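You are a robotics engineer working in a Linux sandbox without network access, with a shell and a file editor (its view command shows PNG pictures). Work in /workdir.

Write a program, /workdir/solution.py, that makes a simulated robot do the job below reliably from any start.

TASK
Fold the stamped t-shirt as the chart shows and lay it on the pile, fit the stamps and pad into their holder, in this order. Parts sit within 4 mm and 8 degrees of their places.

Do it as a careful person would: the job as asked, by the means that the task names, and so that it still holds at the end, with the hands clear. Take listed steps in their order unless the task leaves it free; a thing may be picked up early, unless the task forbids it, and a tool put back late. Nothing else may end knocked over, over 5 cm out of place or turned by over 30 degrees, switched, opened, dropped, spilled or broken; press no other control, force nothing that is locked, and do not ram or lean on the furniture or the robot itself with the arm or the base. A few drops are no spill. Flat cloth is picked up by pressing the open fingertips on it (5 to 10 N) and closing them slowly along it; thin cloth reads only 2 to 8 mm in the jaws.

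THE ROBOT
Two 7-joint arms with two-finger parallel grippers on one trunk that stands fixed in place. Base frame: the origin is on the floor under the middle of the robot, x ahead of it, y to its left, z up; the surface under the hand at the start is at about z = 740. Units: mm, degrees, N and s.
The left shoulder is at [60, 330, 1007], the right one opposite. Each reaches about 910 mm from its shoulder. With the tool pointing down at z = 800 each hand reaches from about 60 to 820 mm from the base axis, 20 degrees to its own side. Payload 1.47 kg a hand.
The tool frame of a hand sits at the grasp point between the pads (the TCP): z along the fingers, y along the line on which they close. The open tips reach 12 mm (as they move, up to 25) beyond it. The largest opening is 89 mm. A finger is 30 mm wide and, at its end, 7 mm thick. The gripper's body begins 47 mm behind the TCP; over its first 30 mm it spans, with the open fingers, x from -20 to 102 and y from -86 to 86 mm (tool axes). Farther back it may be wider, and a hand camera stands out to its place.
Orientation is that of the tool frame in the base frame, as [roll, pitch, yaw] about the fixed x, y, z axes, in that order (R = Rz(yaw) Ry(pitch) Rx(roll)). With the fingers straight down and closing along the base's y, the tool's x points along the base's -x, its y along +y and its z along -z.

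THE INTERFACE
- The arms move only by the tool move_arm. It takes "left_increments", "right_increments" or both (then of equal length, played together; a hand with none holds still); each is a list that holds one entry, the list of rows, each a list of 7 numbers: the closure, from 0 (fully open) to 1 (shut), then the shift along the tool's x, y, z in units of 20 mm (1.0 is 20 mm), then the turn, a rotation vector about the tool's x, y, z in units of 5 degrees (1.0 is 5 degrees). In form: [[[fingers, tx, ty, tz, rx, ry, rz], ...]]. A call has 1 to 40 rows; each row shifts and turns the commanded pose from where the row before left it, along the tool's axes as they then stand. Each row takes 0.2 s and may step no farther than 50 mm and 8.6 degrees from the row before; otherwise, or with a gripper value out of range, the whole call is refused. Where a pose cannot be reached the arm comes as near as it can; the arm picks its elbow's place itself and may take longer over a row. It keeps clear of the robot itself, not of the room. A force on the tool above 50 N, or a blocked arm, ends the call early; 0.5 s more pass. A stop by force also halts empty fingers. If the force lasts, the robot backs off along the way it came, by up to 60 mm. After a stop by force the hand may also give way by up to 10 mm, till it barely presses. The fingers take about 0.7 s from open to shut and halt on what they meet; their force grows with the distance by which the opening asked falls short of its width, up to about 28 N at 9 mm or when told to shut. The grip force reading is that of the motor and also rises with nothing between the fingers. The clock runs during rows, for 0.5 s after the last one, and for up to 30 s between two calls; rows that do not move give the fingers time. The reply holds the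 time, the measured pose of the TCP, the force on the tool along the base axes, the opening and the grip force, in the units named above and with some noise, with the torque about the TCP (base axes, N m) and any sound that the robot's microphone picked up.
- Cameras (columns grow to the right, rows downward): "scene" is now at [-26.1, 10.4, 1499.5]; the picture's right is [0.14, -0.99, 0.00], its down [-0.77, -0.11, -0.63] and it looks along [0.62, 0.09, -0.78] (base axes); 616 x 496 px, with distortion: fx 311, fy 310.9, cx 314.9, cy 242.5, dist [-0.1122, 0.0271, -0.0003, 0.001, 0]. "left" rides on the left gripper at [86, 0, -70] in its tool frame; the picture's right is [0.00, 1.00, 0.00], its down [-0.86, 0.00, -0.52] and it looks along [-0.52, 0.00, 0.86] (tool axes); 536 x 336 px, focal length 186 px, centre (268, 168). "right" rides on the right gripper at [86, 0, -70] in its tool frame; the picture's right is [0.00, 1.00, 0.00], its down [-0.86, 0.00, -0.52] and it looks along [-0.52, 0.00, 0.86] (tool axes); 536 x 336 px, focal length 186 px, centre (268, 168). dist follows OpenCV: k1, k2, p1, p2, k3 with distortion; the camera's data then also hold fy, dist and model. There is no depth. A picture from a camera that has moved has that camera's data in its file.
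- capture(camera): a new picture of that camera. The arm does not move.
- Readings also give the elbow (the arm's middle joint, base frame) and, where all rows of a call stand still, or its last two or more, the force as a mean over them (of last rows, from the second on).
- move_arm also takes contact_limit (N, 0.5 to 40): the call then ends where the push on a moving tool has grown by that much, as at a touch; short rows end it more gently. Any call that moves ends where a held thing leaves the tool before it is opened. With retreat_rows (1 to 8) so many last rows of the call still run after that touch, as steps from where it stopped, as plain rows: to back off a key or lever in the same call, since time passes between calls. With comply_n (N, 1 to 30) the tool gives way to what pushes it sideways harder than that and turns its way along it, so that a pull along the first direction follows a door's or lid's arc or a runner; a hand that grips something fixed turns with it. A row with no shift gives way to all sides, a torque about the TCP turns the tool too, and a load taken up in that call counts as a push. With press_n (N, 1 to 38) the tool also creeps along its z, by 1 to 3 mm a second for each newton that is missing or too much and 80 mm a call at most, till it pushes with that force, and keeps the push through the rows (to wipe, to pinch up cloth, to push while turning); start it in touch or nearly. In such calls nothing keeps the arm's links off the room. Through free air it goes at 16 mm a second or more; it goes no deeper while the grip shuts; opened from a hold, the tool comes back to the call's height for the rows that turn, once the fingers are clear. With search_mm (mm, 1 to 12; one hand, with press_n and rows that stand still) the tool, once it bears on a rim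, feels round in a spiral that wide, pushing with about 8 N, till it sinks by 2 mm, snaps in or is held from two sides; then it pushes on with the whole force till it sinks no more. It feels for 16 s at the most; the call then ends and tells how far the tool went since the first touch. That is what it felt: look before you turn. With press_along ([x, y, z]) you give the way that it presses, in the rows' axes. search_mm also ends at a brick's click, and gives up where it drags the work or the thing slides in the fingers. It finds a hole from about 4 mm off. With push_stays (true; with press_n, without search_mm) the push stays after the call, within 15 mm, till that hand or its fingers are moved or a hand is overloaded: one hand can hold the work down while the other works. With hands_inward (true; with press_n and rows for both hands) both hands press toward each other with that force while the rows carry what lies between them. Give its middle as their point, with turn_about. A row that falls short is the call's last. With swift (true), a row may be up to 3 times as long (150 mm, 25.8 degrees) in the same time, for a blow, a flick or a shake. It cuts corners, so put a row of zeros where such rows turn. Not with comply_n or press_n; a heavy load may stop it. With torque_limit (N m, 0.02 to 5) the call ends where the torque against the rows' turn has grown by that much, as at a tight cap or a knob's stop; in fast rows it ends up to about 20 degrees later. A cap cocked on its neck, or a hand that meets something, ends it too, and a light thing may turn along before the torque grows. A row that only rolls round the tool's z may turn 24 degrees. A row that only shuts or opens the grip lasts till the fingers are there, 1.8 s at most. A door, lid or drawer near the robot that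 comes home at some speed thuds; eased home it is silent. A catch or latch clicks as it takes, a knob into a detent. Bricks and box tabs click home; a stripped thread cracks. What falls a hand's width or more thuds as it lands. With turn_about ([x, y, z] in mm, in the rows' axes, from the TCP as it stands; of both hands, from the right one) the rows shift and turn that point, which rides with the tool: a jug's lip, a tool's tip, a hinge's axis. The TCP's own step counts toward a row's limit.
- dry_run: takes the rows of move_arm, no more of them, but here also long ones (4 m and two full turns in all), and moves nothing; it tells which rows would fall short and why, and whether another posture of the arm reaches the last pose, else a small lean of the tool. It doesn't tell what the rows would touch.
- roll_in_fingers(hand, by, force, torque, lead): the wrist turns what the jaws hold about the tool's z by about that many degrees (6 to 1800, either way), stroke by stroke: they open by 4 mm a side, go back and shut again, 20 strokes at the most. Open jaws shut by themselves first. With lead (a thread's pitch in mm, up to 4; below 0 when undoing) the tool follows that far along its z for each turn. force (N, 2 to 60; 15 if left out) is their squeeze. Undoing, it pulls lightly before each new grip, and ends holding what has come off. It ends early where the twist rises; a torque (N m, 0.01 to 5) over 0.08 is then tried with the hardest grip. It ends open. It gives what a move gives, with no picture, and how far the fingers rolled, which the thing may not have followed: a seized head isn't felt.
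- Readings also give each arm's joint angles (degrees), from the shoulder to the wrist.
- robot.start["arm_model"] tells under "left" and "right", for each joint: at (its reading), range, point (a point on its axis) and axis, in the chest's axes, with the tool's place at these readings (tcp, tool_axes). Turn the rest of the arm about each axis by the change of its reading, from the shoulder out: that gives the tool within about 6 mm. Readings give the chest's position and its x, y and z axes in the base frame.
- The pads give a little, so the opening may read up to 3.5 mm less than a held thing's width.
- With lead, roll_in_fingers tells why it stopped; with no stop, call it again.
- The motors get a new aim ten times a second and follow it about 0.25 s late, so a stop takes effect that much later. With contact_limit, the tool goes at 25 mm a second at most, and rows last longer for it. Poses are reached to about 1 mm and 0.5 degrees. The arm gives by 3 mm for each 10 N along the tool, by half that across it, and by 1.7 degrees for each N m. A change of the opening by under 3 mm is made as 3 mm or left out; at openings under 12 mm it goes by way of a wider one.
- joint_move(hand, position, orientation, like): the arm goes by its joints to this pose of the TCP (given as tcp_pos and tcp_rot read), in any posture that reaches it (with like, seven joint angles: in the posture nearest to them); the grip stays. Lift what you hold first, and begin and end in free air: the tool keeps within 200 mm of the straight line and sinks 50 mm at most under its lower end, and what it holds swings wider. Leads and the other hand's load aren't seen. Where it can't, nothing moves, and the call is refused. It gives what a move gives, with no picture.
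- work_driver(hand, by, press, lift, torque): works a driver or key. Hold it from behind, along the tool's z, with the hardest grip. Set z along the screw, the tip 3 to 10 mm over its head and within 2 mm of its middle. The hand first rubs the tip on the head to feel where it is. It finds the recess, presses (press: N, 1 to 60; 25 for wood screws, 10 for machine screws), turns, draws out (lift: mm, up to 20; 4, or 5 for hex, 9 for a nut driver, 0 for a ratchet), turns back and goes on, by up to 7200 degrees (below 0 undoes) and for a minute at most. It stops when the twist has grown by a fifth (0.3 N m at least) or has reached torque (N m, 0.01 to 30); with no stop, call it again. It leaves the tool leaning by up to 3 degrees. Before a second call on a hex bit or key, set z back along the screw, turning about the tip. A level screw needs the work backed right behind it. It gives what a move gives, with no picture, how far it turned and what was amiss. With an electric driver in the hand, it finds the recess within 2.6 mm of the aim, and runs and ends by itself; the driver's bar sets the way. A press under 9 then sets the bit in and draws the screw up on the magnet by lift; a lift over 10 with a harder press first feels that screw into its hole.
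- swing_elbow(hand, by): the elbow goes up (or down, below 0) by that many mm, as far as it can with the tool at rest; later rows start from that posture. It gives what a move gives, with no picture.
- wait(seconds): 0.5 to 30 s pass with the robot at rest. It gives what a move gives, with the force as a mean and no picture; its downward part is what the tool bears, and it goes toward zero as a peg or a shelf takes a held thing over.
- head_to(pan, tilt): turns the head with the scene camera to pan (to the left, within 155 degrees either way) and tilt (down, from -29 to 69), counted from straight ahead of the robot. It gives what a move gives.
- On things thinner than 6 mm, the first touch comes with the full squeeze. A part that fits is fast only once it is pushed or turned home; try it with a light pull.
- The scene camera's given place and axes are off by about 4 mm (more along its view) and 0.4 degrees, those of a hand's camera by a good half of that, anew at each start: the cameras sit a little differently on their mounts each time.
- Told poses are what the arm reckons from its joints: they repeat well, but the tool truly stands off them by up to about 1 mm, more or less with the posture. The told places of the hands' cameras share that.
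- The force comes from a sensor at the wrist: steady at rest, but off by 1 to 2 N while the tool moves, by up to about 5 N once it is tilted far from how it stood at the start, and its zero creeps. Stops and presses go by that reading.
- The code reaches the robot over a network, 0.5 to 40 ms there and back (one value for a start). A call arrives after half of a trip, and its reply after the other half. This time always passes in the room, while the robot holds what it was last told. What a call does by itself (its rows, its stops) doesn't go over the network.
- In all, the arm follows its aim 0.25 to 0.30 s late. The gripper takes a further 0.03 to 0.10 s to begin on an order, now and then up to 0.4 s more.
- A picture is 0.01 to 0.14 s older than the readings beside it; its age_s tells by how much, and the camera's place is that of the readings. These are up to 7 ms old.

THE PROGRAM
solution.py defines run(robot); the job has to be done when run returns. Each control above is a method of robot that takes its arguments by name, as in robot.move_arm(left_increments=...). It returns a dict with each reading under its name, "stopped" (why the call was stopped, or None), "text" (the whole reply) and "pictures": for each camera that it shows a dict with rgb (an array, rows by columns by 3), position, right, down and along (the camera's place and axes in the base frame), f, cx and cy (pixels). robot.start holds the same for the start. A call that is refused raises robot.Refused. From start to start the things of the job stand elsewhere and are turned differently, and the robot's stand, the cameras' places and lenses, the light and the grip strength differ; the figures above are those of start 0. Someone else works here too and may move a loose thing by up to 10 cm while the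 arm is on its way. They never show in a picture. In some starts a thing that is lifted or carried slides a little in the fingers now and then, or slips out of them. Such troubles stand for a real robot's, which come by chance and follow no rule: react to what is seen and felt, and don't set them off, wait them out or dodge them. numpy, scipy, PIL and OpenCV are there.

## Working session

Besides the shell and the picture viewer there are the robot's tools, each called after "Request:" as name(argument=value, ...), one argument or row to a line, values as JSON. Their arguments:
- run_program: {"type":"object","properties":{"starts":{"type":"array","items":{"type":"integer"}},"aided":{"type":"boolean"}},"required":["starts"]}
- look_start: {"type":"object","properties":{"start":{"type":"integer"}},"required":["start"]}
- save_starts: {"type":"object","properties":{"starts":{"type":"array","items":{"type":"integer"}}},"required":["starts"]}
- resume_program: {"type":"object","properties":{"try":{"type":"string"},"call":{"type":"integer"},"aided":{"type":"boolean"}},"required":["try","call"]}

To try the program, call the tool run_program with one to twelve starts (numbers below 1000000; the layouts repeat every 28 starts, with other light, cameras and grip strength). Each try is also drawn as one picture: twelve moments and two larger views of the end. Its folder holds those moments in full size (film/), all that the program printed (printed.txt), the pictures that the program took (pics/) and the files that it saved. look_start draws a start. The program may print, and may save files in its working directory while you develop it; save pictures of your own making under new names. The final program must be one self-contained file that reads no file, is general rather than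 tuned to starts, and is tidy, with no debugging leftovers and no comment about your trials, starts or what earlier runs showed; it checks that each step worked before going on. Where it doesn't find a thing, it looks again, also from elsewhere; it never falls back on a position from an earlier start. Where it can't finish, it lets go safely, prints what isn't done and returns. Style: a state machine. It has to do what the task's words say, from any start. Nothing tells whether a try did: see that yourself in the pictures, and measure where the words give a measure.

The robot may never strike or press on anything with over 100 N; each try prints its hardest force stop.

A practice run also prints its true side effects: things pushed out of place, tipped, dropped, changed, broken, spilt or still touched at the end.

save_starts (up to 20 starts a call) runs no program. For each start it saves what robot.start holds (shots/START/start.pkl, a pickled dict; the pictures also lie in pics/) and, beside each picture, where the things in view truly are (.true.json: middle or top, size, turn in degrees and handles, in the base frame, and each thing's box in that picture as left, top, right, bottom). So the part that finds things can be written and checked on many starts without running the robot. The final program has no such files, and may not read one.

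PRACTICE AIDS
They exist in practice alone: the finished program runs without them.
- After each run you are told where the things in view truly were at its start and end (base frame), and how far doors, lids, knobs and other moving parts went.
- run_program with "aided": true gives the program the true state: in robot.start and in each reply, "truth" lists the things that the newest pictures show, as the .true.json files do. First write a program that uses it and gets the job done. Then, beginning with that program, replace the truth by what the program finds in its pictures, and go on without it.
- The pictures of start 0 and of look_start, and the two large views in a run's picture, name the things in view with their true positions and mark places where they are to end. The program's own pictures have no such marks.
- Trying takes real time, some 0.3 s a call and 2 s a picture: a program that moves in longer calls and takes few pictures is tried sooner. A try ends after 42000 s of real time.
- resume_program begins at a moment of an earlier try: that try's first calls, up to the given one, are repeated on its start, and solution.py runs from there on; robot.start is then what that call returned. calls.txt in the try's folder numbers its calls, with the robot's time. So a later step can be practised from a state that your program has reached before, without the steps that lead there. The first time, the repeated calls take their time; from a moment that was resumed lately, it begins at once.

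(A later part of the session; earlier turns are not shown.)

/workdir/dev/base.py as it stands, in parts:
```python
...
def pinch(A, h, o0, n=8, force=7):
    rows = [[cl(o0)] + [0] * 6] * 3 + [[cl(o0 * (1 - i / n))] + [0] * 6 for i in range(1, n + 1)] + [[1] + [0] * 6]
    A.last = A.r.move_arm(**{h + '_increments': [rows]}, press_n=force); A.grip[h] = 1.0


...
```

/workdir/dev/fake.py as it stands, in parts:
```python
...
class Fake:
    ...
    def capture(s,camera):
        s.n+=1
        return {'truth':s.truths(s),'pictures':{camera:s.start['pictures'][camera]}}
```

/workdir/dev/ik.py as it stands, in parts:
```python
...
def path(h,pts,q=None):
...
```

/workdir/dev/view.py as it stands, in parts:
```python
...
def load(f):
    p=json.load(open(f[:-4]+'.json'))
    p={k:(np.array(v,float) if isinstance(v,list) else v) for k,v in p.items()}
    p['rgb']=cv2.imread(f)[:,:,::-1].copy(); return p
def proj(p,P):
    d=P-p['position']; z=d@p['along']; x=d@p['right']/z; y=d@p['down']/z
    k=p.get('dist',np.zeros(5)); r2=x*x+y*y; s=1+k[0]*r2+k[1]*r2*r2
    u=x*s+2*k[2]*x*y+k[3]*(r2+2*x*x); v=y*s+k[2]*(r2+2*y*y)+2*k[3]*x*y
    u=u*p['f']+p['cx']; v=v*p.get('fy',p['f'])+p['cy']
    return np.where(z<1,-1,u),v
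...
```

View /workdir/tmp/a.png

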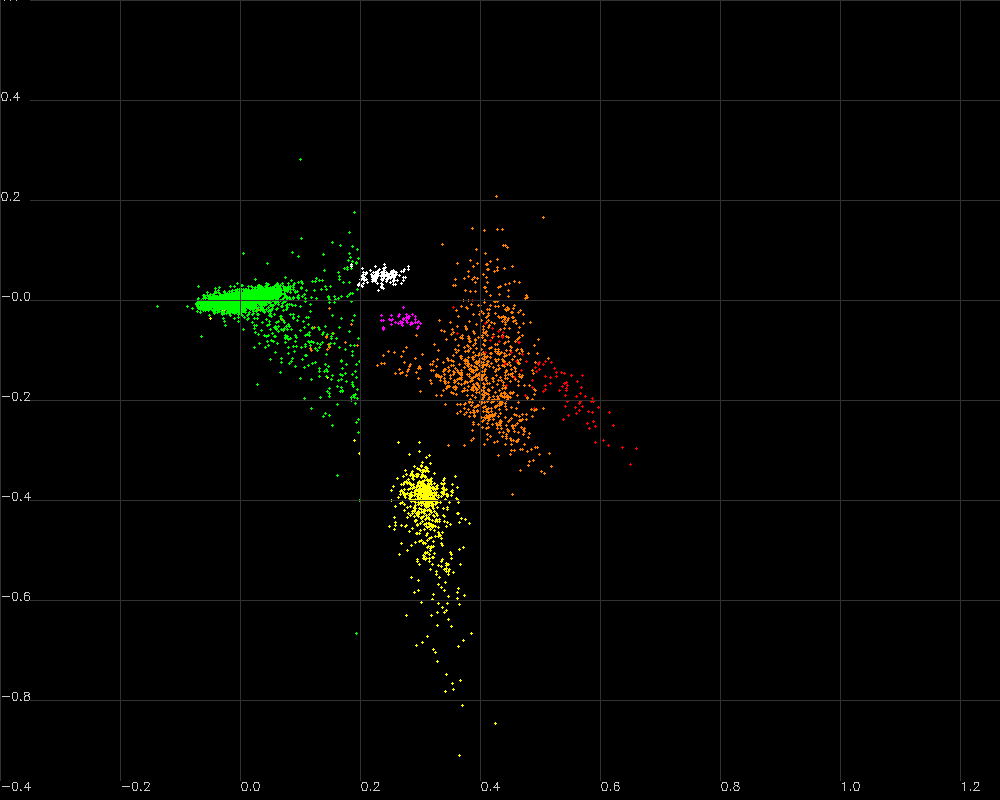

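```bash
cd /workdir
cat > tmp/h.py <<'EOF'
import sys; sys.path.insert(0,'dev')
from view import *
ims=[]
for f,c,a in (('runs/004_start1/pics/010_right.png',[483,-477],15),('runs/010_start46/pics/008_right.png',[429,-566],-10),('runs/010_start46/pics/009_scene.png',[429,-566],-10)):
    p=load(f); a=np.radians(a); res=0.6
    B,A=np.meshgrid(np.arange(150,-150,-res),np.arange(160,-160,-res))
    P=np.stack([c[0]+A*np.cos(a)-B*np.sin(a),c[1]+A*np.sin(a)+B*np.cos(a),A*0+780],-1)
    u,v=proj(p,P); o=cv2.remap(p['rgb'][:,:,::-1].copy(),u.astype('f'),v.astype('f'),cv2.INTER_CUBIC)
    o=np.clip(o*(230/np.percentile(o,99)),0,255).astype(np.uint8)
    for x in range(-140,141,20):
        for y in range(-140,141,20): cv2.circle(o,(int((150-y)/res),int((160-x)/res)),1 if x and y else 2,(0,0,255),-1)
    ims.append(o)
cv2.imwrite('tmp/a.png',np.hstack(ims))
EOF
ls runs/010_start46/pics; python tmp/h.py; cat runs/010_start46/pics/009_scene.json
```

```text
000_left.json
000_left.png
000_right.json
000_right.png
000_scene.json
000_scene.png
002_right.json
002_right.png
003_scene.json
003_scene.png
009_right.json
009_right.png
010_scene.json
010_scene.pngTraceback (most recent call last):
  File "/workdir/tmp/h.py", line 5, in <module>
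    p=load(f); a=np.radians(a); res=0.6
  File "/workdir/dev/view.py", line 3, in load
    p=json.load(open(f[:-4]+'.json'))
                ~~~~^^^^^^^^^^^^^^^^
FileNotFoundError: [Errno 2] No such file or directory: 'runs/010_start46/pics/008_right.json'
cat: runs/010_start46/pics/009_scene.json: No such file or directory
```

View /workdir/tmp/a.png

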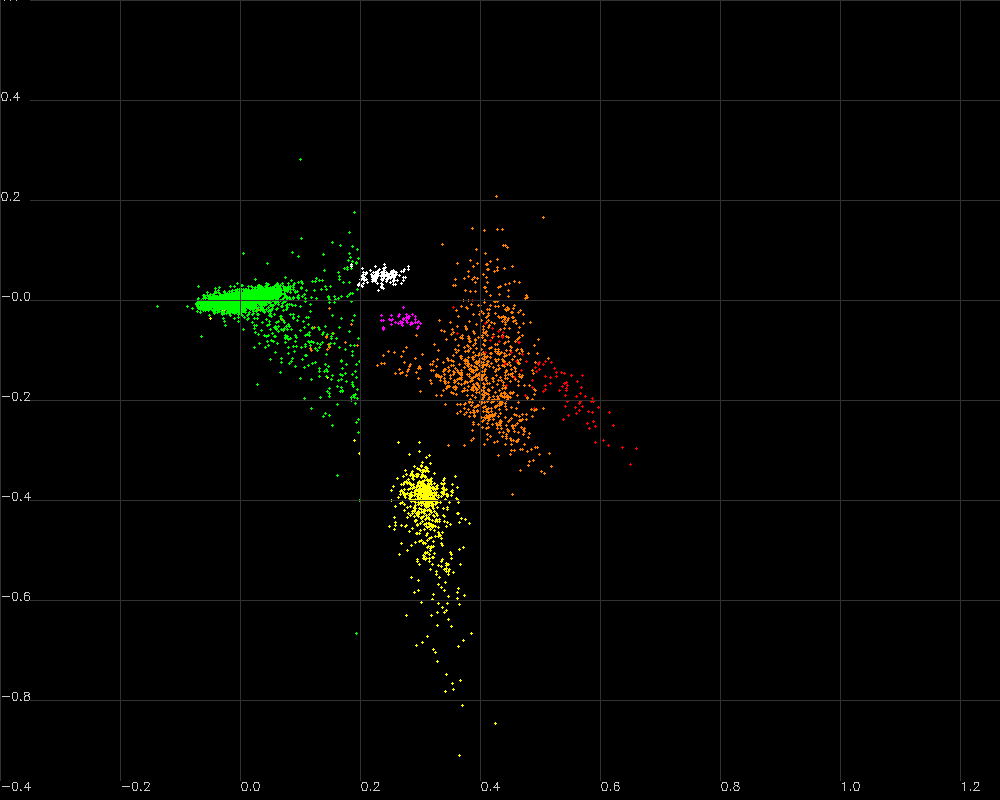

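```bash
cd /workdir && sed -i 's/008_right/009_right/; s/009_scene/010_scene/' tmp/h.py && python tmp/h.py && cat runs/010_start46/pics/010_scene.json; python -c "
import pickle
s=pickle.load(open('shots/0/start.pkl','rb'))
print({k:(type(v).__name__) for k,v in s['pictures']['scene'].items()}); print(s['text'][:1500])"
```

```text
{"position": [-25.5, 10.3, 1500.4], "right": [0.1338, -0.991, 0.0], "down": [-0.7654, -0.1033, -0.6352], "along": [0.6295, 0.085, -0.7723], "f": 343.3, "cx": 314.9, "cy": 242.5, "fy": 343.1, "dist": [-0.1122, 0.0271, -0.0003, 0.001, 0], "model": "radial", "age_s": 0.121}{'position': 'ndarray', 'right': 'ndarray', 'down': 'ndarray', 'along': 'ndarray', 'f': 'float', 'cx': 'float', 'cy': 'float', 'fy': 'float', 'dist': 'ndarray', 'model': 'str', 'age_s': 'float', 'rgb': 'ndarray'}
t: 0.0
left_tcp_pos: [462.0, 266.9, 1021.7]
left_tcp_rot: [180.0, -0.1, -179.9]
left_contact_force: [0.0, 0.0, 0.0]
left_wrist_torque: [0.0, 0.0, 0.0]
left_opening: 88.7
left_grasp_force: 0.1
left_joint angles: [34.6, -14.9, -23.0, 122.1, -6.1, 71.9, -165.8]
left_elbow: [47.8, 363.0, 1303.1]
right_tcp_pos: [386.7, -58.1, 1099.4]
right_tcp_rot: [180.0, 0.0, 180.0]
right_contact_force: [0.0, 0.0, 0.0]
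right_wrist_torque: [0.0, 0.0, 0.0]
right_opening: 88.7
right_grasp_force: 0.1
right_joint angles: [36.4, -10.1, 3.0, 106.0, 0.5, 84.1, -140.7]
right_elbow: [59.0, -328.0, 1304.9]
chest position: [0.0, 0.0, 1007.0]
chest axes: [[1.0, 0.0, 0.0], [0.0, 1.0, 0.0], [0.0, 0.0, 1.0]]
head pan, tilt: [7.8, 51.2]
```

View /workdir/tmp/a.png

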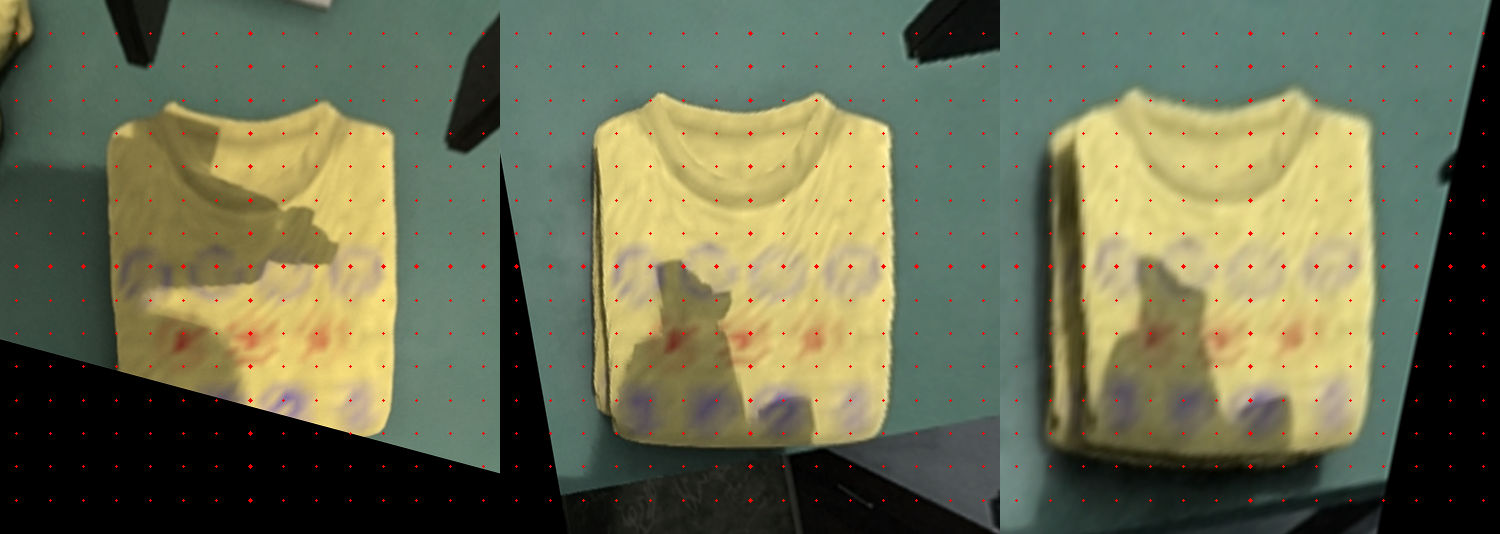

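```bash
mkdir -p /workdir/src && cd /workdir && cat > src/a_head.py <<'EOF'
"""Fold the stamped t-shirt onto its pile, then fit the stamps and the ink pad into their holder.

The shirt needs both hands, so it is folded in a work zone that both arms reach. Whatever stands
in that zone is set aside first. The pile is drawn up to the folded shirt and pushed back with it.
Units are mm, degrees and N, in the base frame.
"""
import itertools
import math
from dataclasses import dataclass, field, replace

import cv2
import numpy as np
from scipy import ndimage, optimize
from scipy.spatial.transform import Rotation

TABLE = 740.0
LEFT, RIGHT = HANDS = ('left', 'right')
SIDE = {LEFT: 1, RIGHT: -1}
OTHER = {LEFT: RIGHT, RIGHT: LEFT}


class Trouble(Exception):
    """A step did not work."""


# ---------------------------------------------------------------- plane geometry

def heading(angle):
    return np.array([math.cos(math.radians(angle)), math.sin(math.radians(angle))])


def bearing(vector):
    return math.degrees(math.atan2(vector[1], vector[0]))


def length(vector):
    return float(np.linalg.norm(vector))


def unit(vector):
    return np.asarray(vector, float) / max(length(vector), 1e-9)


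def wrap(angle, period=360.0):
    return (angle + period / 2) % period - period / 2


def raised(xy, z):
    """Points of the plane, put at height z."""
    xy = np.asarray(xy, float)
    return np.concatenate([xy, np.broadcast_to(z, xy.shape[:-1])[..., None]], axis=-1)


@dataclass(frozen=True)
class Frame:
    """A place on the table: u runs along its angle, v to the left of that."""
    origin: np.ndarray
    angle: float = 0.0

    @property
    def u(self):
        return heading(self.angle)

    @property
    def v(self):
        return heading(self.angle + 90)

    def at(self, local):
        return self.origin + np.asarray(local, float) @ np.array([self.u, self.v])

    def local(self, xy):
        return (np.asarray(xy, float) - self.origin) @ np.array([self.u, self.v]).T

    def shifted(self, local, turn=0.0):
        return Frame(self.at(local), self.angle + turn)


def rectangle(along, across):
    return np.array([[1, -1], [1, 1], [-1, 1], [-1, -1]]) * [along / 2, across / 2]


def regular(sides, flats):
    radius = flats / 2 / math.cos(math.pi / sides)
    return np.array([radius * heading(360 * (k + 0.5) / sides) for k in range(sides)])


def edge_samples(outline, spacing):
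    """Points along a counter-clockwise outline, with their outward normals."""
    points, normals = [], []
    for start, end in zip(outline, np.roll(outline, -1, axis=0)):
        count = max(1, round(length(end - start) / spacing))
        points += [start + (end - start) * (k + 0.5) / count for k in range(count)]
        normals += [heading(bearing(end - start) - 90)] * count
    return np.array(points), np.array(normals)


def gap_to(outline, points):
    """The least distance of these points from a polygon; below 0 inside it."""
    polygon = np.float32(outline)
    return min(-cv2.pointPolygonTest(polygon, (float(x), float(y)), True) for x, y in points)


# ---------------------------------------------------------------- the things of the job

@dataclass(frozen=True, eq=False)
class Shape:
    """An upright prism. A grip is (angle of the closing line, width, middle)."""
    name: str
    outline: np.ndarray
    height: float
    period: float
    grips: tuple = ()
    well: tuple = ()


def grips_across(*widths):
    """Grips through the middle, on evenly spaced pairs of faces."""
    return tuple((180 * k / len(widths), width, (0, 0)) for k, width in enumerate(widths))


PARTS = (
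    Shape('ink pad', rectangle(48, 70), 22, 180, grips_across(48, 70), (56.5, -0.6)),
    Shape('square stamp', rectangle(37, 37), 28, 90, grips_across(37, 37), (0.5, 31.0)),
    Shape('oblong stamp', rectangle(28, 50), 28, 180, grips_across(28, 50), (0.3, -27.5)),
    Shape('hexagon stamp', regular(6, 39), 28, 60, grips_across(39, 39, 39), (-58.0, -28.7)),
    Shape('round stamp', regular(36, 40), 28, 30, grips_across(*[40] * 6), (-58.0, 31.0)),
)
HOLDER = Shape('holder', rectangle(180, 124), 17, 360, ((90, 73.5, (0.5, -25.2)),))
WELL_DEPTH = 10.0
WELL_PLAY = 1.0
PILE = Shape('pile', np.array([[-111, 68], [-111, -68], [-98, -86], [0, -91], [85, -91], [95, -58], [107, -50],
                               [92, 0], [107, 50], [95, 58], [85, 91], [0, 91], [-98, 86]], float), 34, 360)
PILE_TOP = TABLE + 42
PILE_LENGTH, PILE_WIDTH = 224.0, 186.0
HEM_WIDTH, SHIRT_LENGTH = 310.0, 430.0
CHART_HEIGHT, CHART_SLOPE = 265.0, 0.36


@dataclass(eq=False)
class Item:
    """A rigid thing and where it stands."""
    shape: Shape
    frame: Frame
    foot: float = TABLE

    @property
    def top(self):
        return raised(self.frame.origin, self.foot + self.shape.height)

    @property
    def outline(self):
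        return self.frame.at(self.shape.outline)


EOF
cat > src/b_arms.py <<'EOF'
# ---------------------------------------------------------------- the arms

SHOULDER = {hand: np.array([60.0, 330.0 * SIDE[hand], 1007.0]) for hand in HANDS}
WRIST_BACK, WRIST_ASIDE, WRIST_REACH = 247.0, 76.0, 634.0
FULL_OPENING = 88.7
TIP = 24.0
CAMERA = np.array([86.0, 0.0, -70.0 - TIP])


def tips_short(opening):
    """How far the fingertips draw back from their shut place at this opening."""
    swing = math.asin(max(opening / 2 - 8.9, 0) / 55)
    return max(TIP - (55 * math.cos(swing) - 30.0), 0.0)


@dataclass(frozen=True)
class Pose:
    """A hand, told by its shut fingertips.

    At yaw 0 the fingers close along y and the camera is on the robot's side. The lean is a level
    vector: the way in which the fingers point, and by how many degrees. An opening of None stays.
    """
    point: np.ndarray
    yaw: float
    lean: np.ndarray = field(default_factory=lambda: np.zeros(2))
    opening: float = None

    @property
    def axes(self):
        leaning = Rotation.from_rotvec([self.lean[1], -self.lean[0], 0], degrees=True)
        return (leaning * Rotation.from_euler('yz', [180, self.yaw], degrees=True)).as_matrix()

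    @property
    def tcp(self):
        return self.point - TIP * self.axes[:, 2]

    def moved(self, shift, **changes):
        return replace(self, point=self.point + np.asarray(shift, float), **changes)

    def lifted(self, by, **changes):
        return self.moved([0, 0, by], **changes)

    def toward(self, goal, share):
        return Pose(self.point + (goal.point - self.point) * share, self.yaw + (goal.yaw - self.yaw) * share,
                    self.lean + (goal.lean - self.lean) * share, goal.opening)


def azimuth(hand, point):
    return bearing(point[:2] - SHOULDER[hand][:2])


def twist(hand, pose):
    """The roll of the wrist; its stops are near 0 and 360, with the camera toward the shoulder."""
    return (pose.yaw - azimuth(hand, pose.point)) % 360


def in_reach(hand, pose):
    along = pose.axes[:, 2]
    wrist = pose.tcp - WRIST_BACK * along - SHOULDER[hand]
    return length(wrist - WRIST_ASIDE * unit(wrist - (wrist @ along) * along)) < WRIST_REACH


def stretched(hand, pose, way=None):
    """The pose, leaning as far as its reach needs: outward, or else along the given way."""
    way = heading(azimuth(hand, pose.point)) if way is None else way
    for angle in range(0, 60, 2):
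        leaning = replace(pose, lean=pose.lean + angle * way)
        if in_reach(hand, leaning):
            break
    return leaning


class Arms:
    """Moves the hands through poses and keeps the newest readings."""

    def __init__(self, robot):
        self.robot = robot
        self.readings = robot.start
        self.asked = {hand: self.opening(hand) for hand in HANDS}

    def call(self, control, **arguments):
        try:
            self.readings = getattr(self.robot, control)(**arguments)
        except self.robot.Refused as refusal:
            self.readings = self.robot.wait(seconds=0.5)
            raise Trouble(f'{control} was refused: {refusal}') from refusal
        return self.readings['stopped']

    def opening(self, hand):
        return self.readings[hand + '_opening']

    def pose(self, hand):
        axes = Rotation.from_euler('xyz', self.readings[hand + '_tcp_rot'], degrees=True).as_matrix()
        point = np.array(self.readings[hand + '_tcp_pos']) + TIP * axes[:, 2]
        lean = unit(axes[:2, 2]) * math.degrees(math.acos(min(1.0, -axes[2, 2])))
        upright = Pose(point, 0, lean).axes.T @ axes
        yaw = -bearing(upright[:2, 0])
        rolled = azimuth(hand, point) + 180 + SIDE[hand] * self.readings[hand + '_joint angles'][6]
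        return Pose(point, rolled + wrap(yaw - rolled), lean, self.asked[hand])

    @staticmethod
    def next_pose(hand, last, goal):
        """The goal within reach, with its yaw on a way from the last pose that avoids the wrist's stops."""
        yaws = [azimuth(hand, goal.point) + roll for roll in twist(hand, goal) + np.array([-360, 0, 360])
                if -15 < roll < 375]
        return stretched(hand, replace(goal, yaw=min(yaws, key=lambda yaw: abs(yaw - last.yaw)),
                                       opening=last.opening if goal.opening is None else goal.opening))

    @staticmethod
    def rows(poses):
        rows = []
        for before, after in zip(poses, poses[1:]):
            axes = before.axes
            shift = axes.T @ (after.tcp - before.tcp) / 20
            turn = Rotation.from_matrix(axes.T @ after.axes).as_rotvec(degrees=True) / 5
            closure = np.clip(1 - after.opening / FULL_OPENING, 0, 1)
            rows.append([float(value) for value in (closure, *shift, *turn)])
        return rows

    def follow(self, ways, step=45.0, turn=8.0, **options):
        """Takes each hand through its poses, both in step. Tells why it stopped, or None."""
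        paths = {hand: [self.pose(hand)] for hand in ways}
        for index in range(max(len(way) for way in ways.values())):
            legs = {hand: (path[-1], self.next_pose(hand, path[-1], ways[hand][min(index, len(ways[hand]) - 1)]))
                    for hand, path in paths.items()}
            count = max(math.ceil(max(length(goal.point - last.point) / step, 0.5,
                                      (abs(goal.yaw - last.yaw) + length(goal.lean - last.lean)) / turn))
                        for last, goal in legs.values())
            for hand, (last, goal) in legs.items():
                paths[hand] += [last.toward(goal, (k + 1) / count) for k in range(count)]
        for first in range(0, max(len(path) for path in paths.values()) - 1, 40):
            parts = {hand: path[first:first + 41] for hand, path in paths.items()}
            self.asked.update({hand: part[-1].opening for hand, part in parts.items()})
            stopped = self.call('move_arm', **options,
                                **{hand + '_increments': [self.rows(part)] for hand, part in parts.items()})
            if stopped:
                return stopped
        for hand, path in paths.items():
            if length(self.pose(hand).point - path[-1].point) > 25:
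                return f'the {hand} hand fell short'
        return None

    def move(self, ways, **options):
        stopped = self.follow(ways, **options)
        if stopped:
            raise Trouble(stopped)

    def travel(self, goals, height=TABLE + 120):
        """Brings empty hands briskly to their goals, by way of a safe height."""
        ways = {}
        for hand, goal in goals.items():
            now = self.pose(hand)
            ways[hand] = [now.lifted(max(height - now.point[2], 0)), goal.lifted(max(height - goal.point[2], 0)), goal]
        self.move(ways, step=70, turn=18, swift=True)

    def touch_down(self, hand, depth, force):
        """Lowers the hand until it meets something; tells whether it did."""
        return bool(self.follow({hand: [self.pose(hand).lifted(-depth)]}, step=4, contact_limit=force))

    def grip(self, hand, opening):
        self.move({hand: [replace(self.pose(hand), opening=opening)]})


EOF
cat > src/c_vision.py <<'EOF'
# ---------------------------------------------------------------- pictures

FINGER_ROW = 190
MOUNT_ERROR = {'scene': (2.5, 2.5, 5.0, 0.3, 0.3, 0.3), **dict.fromkeys(HANDS, (1.5, 1.5, 2.5, 0.17, 0.17, 0.17))}


class Grid:
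    """A raster in a frame: rows run along u, columns along v."""

    def __init__(self, low, high, cell, frame=Frame(np.zeros(2))):
        self.low, self.cell, self.frame = np.asarray(low, float), cell, frame
        self.us, self.vs = (np.arange(start, end, cell) for start, end in zip(low, high))
        self.shape = (len(self.us), len(self.vs))
        self.xy = frame.at(np.stack(np.meshgrid(self.us, self.vs, indexing='ij'), axis=-1))

    @classmethod
    def around(cls, centre, half, cell):
        return cls(centre - half, centre + half, cell)

    def index(self, xy):
        return (self.frame.local(xy) - self.low) / self.cell

    def read(self, image, xy):
        return ndimage.map_coordinates(image, np.moveaxis(self.index(xy), -1, 0), order=1, output=float)

    def fill(self, outline, margin=0.0):
        mask = np.zeros(self.shape, np.uint8)
        cv2.fillPoly(mask, [np.int32(np.round(self.index(outline)[:, ::-1]))], 1)
        return self.depth(mask == 0) <= margin

    def depth(self, mask):
        """How far each cell lies inside the mask."""
        return cv2.distanceTransform(np.uint8(mask), cv2.DIST_L2, 5) * self.cell

    def blur(self, image, width):
        return cv2.GaussianBlur(np.float32(image), (0, 0), width / self.cell)


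def largest(mask):
    labels, count = ndimage.label(mask)
    return labels == 1 + np.argmax(np.bincount(labels.ravel())[1:]) if count else mask


def chroma(rgb):
    logs = np.log(rgb + 4)
    return np.stack([logs[..., 0] - logs[..., 1], logs[..., 2] - logs[..., 1]], axis=-1)


class View:
    """A picture with its camera. The mount is the camera's shift and turn, in its own axes."""

    def __init__(self, camera, picture, mount, table_colour=None):
        self.camera, self.picture, self.table_colour = camera, picture, table_colour
        axes = np.array([picture['right'], picture['down'], picture['along']], float)
        self.position = np.array(picture['position'], float) + mount[:3] @ axes
        self.axes = Rotation.from_rotvec(mount[3:], degrees=True).as_matrix().T @ axes
        self.focal = np.array([picture['f'], picture.get('fy', picture['f'])])
        self.centre = np.array([picture['cx'], picture['cy']])
        self.dist = np.array(picture.get('dist', np.zeros(5)), float)

    def distort(self, rays):
        x, y = rays[..., 0], rays[..., 1]
        k1, k2, p1, p2, k3 = self.dist
        r2 = np.minimum(x * x + y * y, 2.5)
        scale = 1 + r2 * (k1 + r2 * (k2 + r2 * k3))
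        return np.stack([x * scale + 2 * p1 * x * y + p2 * (r2 + 2 * x * x),
                         y * scale + 2 * p2 * x * y + p1 * (r2 + 2 * y * y)], axis=-1)

    def project(self, points):
        local = (points - self.position) @ self.axes.T
        return self.distort(local[..., :2] / np.maximum(local[..., 2:], 1.0)) * self.focal + self.centre

    def cast(self, pixels, z):
        """Where the rays of these pixels meet the height z."""
        rays = seen = (pixels - self.centre) / self.focal
        for _ in range(12):
            rays = rays + seen - self.distort(rays)
        ways = raised(rays, 1.0) @ self.axes
        return self.position[:2] + ways[..., :2] * (z - self.position[2]) / ways[..., 2:]

    def carry_to(self, xy, z, other_z):
        """Where points at height z seem to lie if they are taken to be at another height."""
        nadir, eye = self.position[:2], self.position[2]
        return nadir + (xy - nadir) * (eye - other_z) / (eye - z)

    def silhouette(self, item, z, height=None):
        """The outline that an item covers in a top view at height z."""
        heights = (item.foot, item.foot + (height or item.shape.height))
        points = np.vstack([self.carry_to(item.outline, level, z) for level in heights])
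        return cv2.convexHull(np.float32(points))[:, 0]

    def rectify(self, grid, z):
        """The picture laid onto the height z, and which cells of it were seen."""
        rgb = np.float32(self.picture['rgb'])
        pixels = np.float32(self.project(raised(grid.xy, z)))
        last_row = FINGER_ROW if self.camera in HANDS else rgb.shape[0] - 2
        seen = (pixels > 1).all(axis=-1) & (pixels < [rgb.shape[1] - 2, last_row]).all(axis=-1)
        return cv2.remap(rgb, pixels, None, cv2.INTER_CUBIC, borderMode=cv2.BORDER_REPLICATE).clip(0), seen

    def pixel_size(self, point):
        return length(point - self.position) / self.focal[0]


class TopView:
    """A view laid onto one height, with its cells sorted by their colour against the table's green."""

    def __init__(self, view, grid, z):
        self.view, self.grid, self.z = view, grid, z
        rgb, self.seen = view.rectify(grid, z)
        rgb = grid.blur(rgb, 0.6 * view.pixel_size(raised(grid.xy.mean(axis=(0, 1)), z)))
        self.red, self.blue = np.moveaxis(chroma(rgb) - view.table_colour[:2], -1, 0)
        self.light = rgb[..., 1] / view.table_colour[2]
        lit = self.seen & (self.light > 0.22)
        self.green = lit & (self.red < 0.13) & (self.blue > -0.13)
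        self.yellow = lit & (self.blue < -0.19) & (self.blue < -0.9 * self.red)
        self.wood = lit & (self.red > 0.33) & ~self.yellow
        self.grey = lit & (self.red > 0.15) & (self.red < 0.33) & (np.abs(self.blue - 0.04) < 0.13)
        self.ink = lit & (self.blue > 0.22)
        solid = grid.depth(self.yellow) > 5
        self.cloth = ndimage.binary_fill_holes(self.yellow & (grid.depth(~solid) < 12)) & ~self.green
        self.print = (grid.depth(self.cloth) > 9) & ((self.blue > -0.24) | (self.red > 0.42))


def table_colour(view):
    """The chroma and the brightness of the table, as this camera shows them."""
    rgb, seen = view.rectify(Grid((380, -800), (800, 400), 6.0), TABLE)
    rgb = rgb[seen & (rgb[..., 1] > 40)]
    tones = chroma(rgb)
    greenest = np.median(tones[tones[:, 0] <= np.percentile(tones[:, 0], 30)], axis=0)
    table = np.linalg.norm(tones - greenest, axis=1) < 0.12
    return np.append(np.median(tones[table], axis=0), np.median(rgb[table, 1]))


class Eyes:
    """The three cameras. They are set true against each other on things that several of them have seen."""

    def __init__(self, arms):
        self.arms = arms
        self.mounts = {camera: np.zeros(6) for camera in MOUNT_ERROR}
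        self.colours = {}
        self.sightings = []

    def look(self, camera):
        picture = self.arms.robot.capture(camera=camera)['pictures'][camera]
        if camera not in self.colours:
            self.colours[camera] = table_colour(View(camera, picture, self.mounts[camera]))
        return View(camera, picture, self.mounts[camera], self.colours[camera])

    def renewed(self, view):
        return View(view.camera, view.picture, self.mounts[view.camera], view.table_colour)

    def look_toward(self, xy):
        """A picture from the head, turned to a place on the table."""
        pan, tilt = bearing(xy + [120, 0]), 56.0
        if length(np.subtract(self.arms.readings['head pan, tilt'], [pan, tilt])) > 4:
            self.arms.call('head_to', pan=pan, tilt=tilt)
        return self.look('scene')

    def calibrate(self, sightings, weight=1.0):
        """Takes up sightings (view, item) of one thing at rest, and gives its best place."""
        item = sightings[-1][1]
        marks = np.array([[-60.0, 0], [60.0, 0]])
        self.sightings.append((item, weight, [(view, view.project(raised(seen.frame.at(marks), seen.top[2])))
                                              for view, seen in sightings]))
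        spread = np.concatenate(list(MOUNT_ERROR.values()))

        def places(errors):
            mounts = dict(zip(MOUNT_ERROR, (errors * spread).reshape(3, 6)))
            return mounts, [np.array([View(view.camera, view.picture, mounts[view.camera]).cast(pixels, thing.top[2])
                                      for view, pixels in views]) for thing, _, views in self.sightings]

        def misfit(errors):
            middles = [ends.mean(axis=1) for ends in places(errors)[1]]
            return np.concatenate([errors] + [((middle - middle.mean(axis=0)) * trust).ravel()
                                              for middle, (_, trust, _) in zip(middles, self.sightings)])

        self.mounts, found = places(optimize.least_squares(misfit, np.zeros(18), max_nfev=4).x)
        close = [view.camera in HANDS for view, _ in sightings]
        back, front = found[-1][close].mean(axis=0)
        return replace(item, frame=Frame((back + front) / 2, bearing(front - back)))


# ---------------------------------------------------------------- finding rigid things

def shape_edges(shape, spacing):
    """Points and normals of a shape's top edges, and how far the wall drops below each."""
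    points, normals = edge_samples(shape.outline, spacing)
    drops = np.full(len(points), 0.0 if shape is PILE else shape.height)
    for part in PARTS if shape is HOLDER else ():
        rim, outward = edge_samples(part.outline, spacing)
        points = np.vstack([points, rim + WELL_PLAY * outward + part.well])
        normals = np.vstack([normals, -outward])
        drops = np.append(drops, np.full(len(rim), WELL_DEPTH))
    return points, normals, drops


def fit(view, guess, span, turn):
    """Lays an item's edges onto those of the picture, near a guess. Gives the item and a score up to 1."""
    top = guess.top
    pixel = view.pixel_size(top)
    radius = np.linalg.norm(guess.shape.outline, axis=1).max()
    grid = Grid.around(top[:2], radius + span + 40, max(pixel / 2, radius / 150))
    rgb, seen = view.rectify(grid, top[2])
    red, green, blue = np.moveaxis(grid.blur(rgb, 0.5 * pixel) / view.table_colour[2], -1, 0)
    tones = np.array([(red + green + blue) / 4, 2 * (red - green), 2 * (blue - green)])
    du, dv = np.gradient(tones * pixel / grid.blur(green + 0.3, 8 * pixel), grid.cell, axis=(1, 2))
    seen = grid.depth(seen) > 2 * pixel
    maps = [(a * b).sum(axis=0) * seen for a, b in ((du, du), (du, dv), (dv, dv))]
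    points, normals, drops = shape_edges(guess.shape, max(radius / 12, 3.0))

    def scores(frame, shifts):
        rims, outward = frame.at(points), Frame(np.zeros(2), frame.angle).at(normals)
        walls = (drops > 0) & (((view.position[:2] - rims) * outward).sum(axis=1) > 0)
        feet = view.carry_to(rims[walls], top[2] - drops[walls, None], top[2])
        places, (nu, nv) = np.vstack([rims, feet]), np.vstack([outward, outward[walls]]).T
        uu, uv, vv = (grid.read(image, places + shifts[:, None]) for image in maps)
        edge = np.sqrt(np.maximum(nu * nu * uu + 2 * nu * nv * uv + nv * nv * vv, 0))
        weights = np.append(np.ones(len(rims)), np.full(len(feet), 0.4))
        return (edge / (edge + 0.1)) @ weights / max(grid.read(seen, places) @ weights, 0.6 * weights.sum())

    frame, step = guess.frame, max(1.6 * pixel, span / 7)
    for _ in range(4):
        steps = np.arange(-math.ceil(span / step), math.ceil(span / step) + 1) * step
        shifts = np.array(list(itertools.product(steps, steps)))
        turns = np.linspace(-turn, turn, 1 + 2 * math.ceil(turn / math.degrees(step / radius)))
        table = np.array([scores(frame.shifted((0, 0), angle), shifts) for angle in turns])
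        row, column = np.unravel_index(table.argmax(), table.shape)
        frame = Frame(frame.origin + shifts[column], frame.angle + turns[row])
        span, turn, step = step, min(turn, math.degrees(step / radius)), step / 2.9
    return replace(guess, frame=frame), table.max()


def best_rectangle(grid, inside, size):
    """The frame of the rectangle that holds most of a map and has least of it round its rim."""
    reach = length(size) / 2 + 20
    stencil = Grid.around(np.zeros(2), math.ceil(reach / grid.cell) * grid.cell, grid.cell)
    best = (-np.inf, None)
    for angle in range(-90, 90, 6):
        beyond = (np.abs(Frame(np.zeros(2), angle).local(stencil.xy)) - np.divide(size, 2)).max(axis=-1)
        kernel = np.float32((beyond < 0) - 0.7 * ((beyond >= 0) & (beyond < 20))) / (beyond < 0).sum()
        match = cv2.filter2D(np.float32(inside), -1, kernel, borderType=cv2.BORDER_CONSTANT)
        if match.max() > best[0]:
            best = (match.max(), Frame(grid.xy[np.unravel_index(match.argmax(), match.shape)], angle))
    return best


def find_holder(view, grid, foot=TABLE):
    top = TopView(view, grid, foot + HOLDER.height)
    wood = ndimage.binary_fill_holes(top.wood & (top.light < 1.3)) & ~top.green & ~top.cloth
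    share, frame = best_rectangle(grid, wood, (184, 128))
    if share < 0.35:
        return None
    item, score = max((fit(view, Item(HOLDER, frame.shifted((0, 0), turn), foot), 18, 9) for turn in (0, 180)),
                      key=lambda result: result[1])
    return item if score > 0.4 else None


def find_pile(view, grid):
    top = TopView(view, grid, TABLE + PILE.height)
    _, frame = best_rectangle(grid, top.cloth + 2.0 * top.print, (PILE_LENGTH, PILE_WIDTH))
    marks = top.print & grid.fill(frame.at(rectangle(PILE_LENGTH, PILE_WIDTH)))
    if marks.sum() * grid.cell ** 2 < 1000:
        return None
    if frame.local(grid.xy[marks])[:, 0].mean() > 0:
        frame = frame.shifted((0, 0), 180)
    item, score = fit(view, Item(PILE, frame), 30, 12)
    return item if score > 0.35 else None


def spots_of(grid, mask, radius):
    """The middles of the blobs in a mask that are at least this thick."""
    depth, spots = grid.blur(grid.depth(mask), 4), []
    while depth.max() > radius and len(spots) < 12:
        spots.append(grid.xy[np.unravel_index(depth.argmax(), depth.shape)])
        depth[np.linalg.norm(grid.xy - spots[-1], axis=-1) < 36] = 0
    return spots


def labels_near(view, xy, foot, radius):
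    """The middles of the blue labels that stamps and pad bear, the nearest first."""
    grid = Grid.around(xy, radius + 20, 1.0)
    top = TopView(view, grid, foot + 26)
    ink = (top.ink | (top.blue > 0.1) & (top.red > 0.3)) & (grid.blur(top.cloth, 15) < 0.4)
    labels = ndimage.binary_fill_holes(grid.depth(~ink) < 5)
    return sorted(spots_of(grid, labels, 7), key=lambda spot: length(spot - xy))


def identify(view, xy, foot):
    """The stamp or pad whose label is at this place, or None."""
    results = [fit(view, Item(shape, Frame(xy), foot), 6, shape.period / 2 * (shape.period > 30)) for shape in PARTS]
    item, score = max(results, key=lambda result: result[1])
    return item if score > 0.4 else None


EOF
```

```text
(no output)
```

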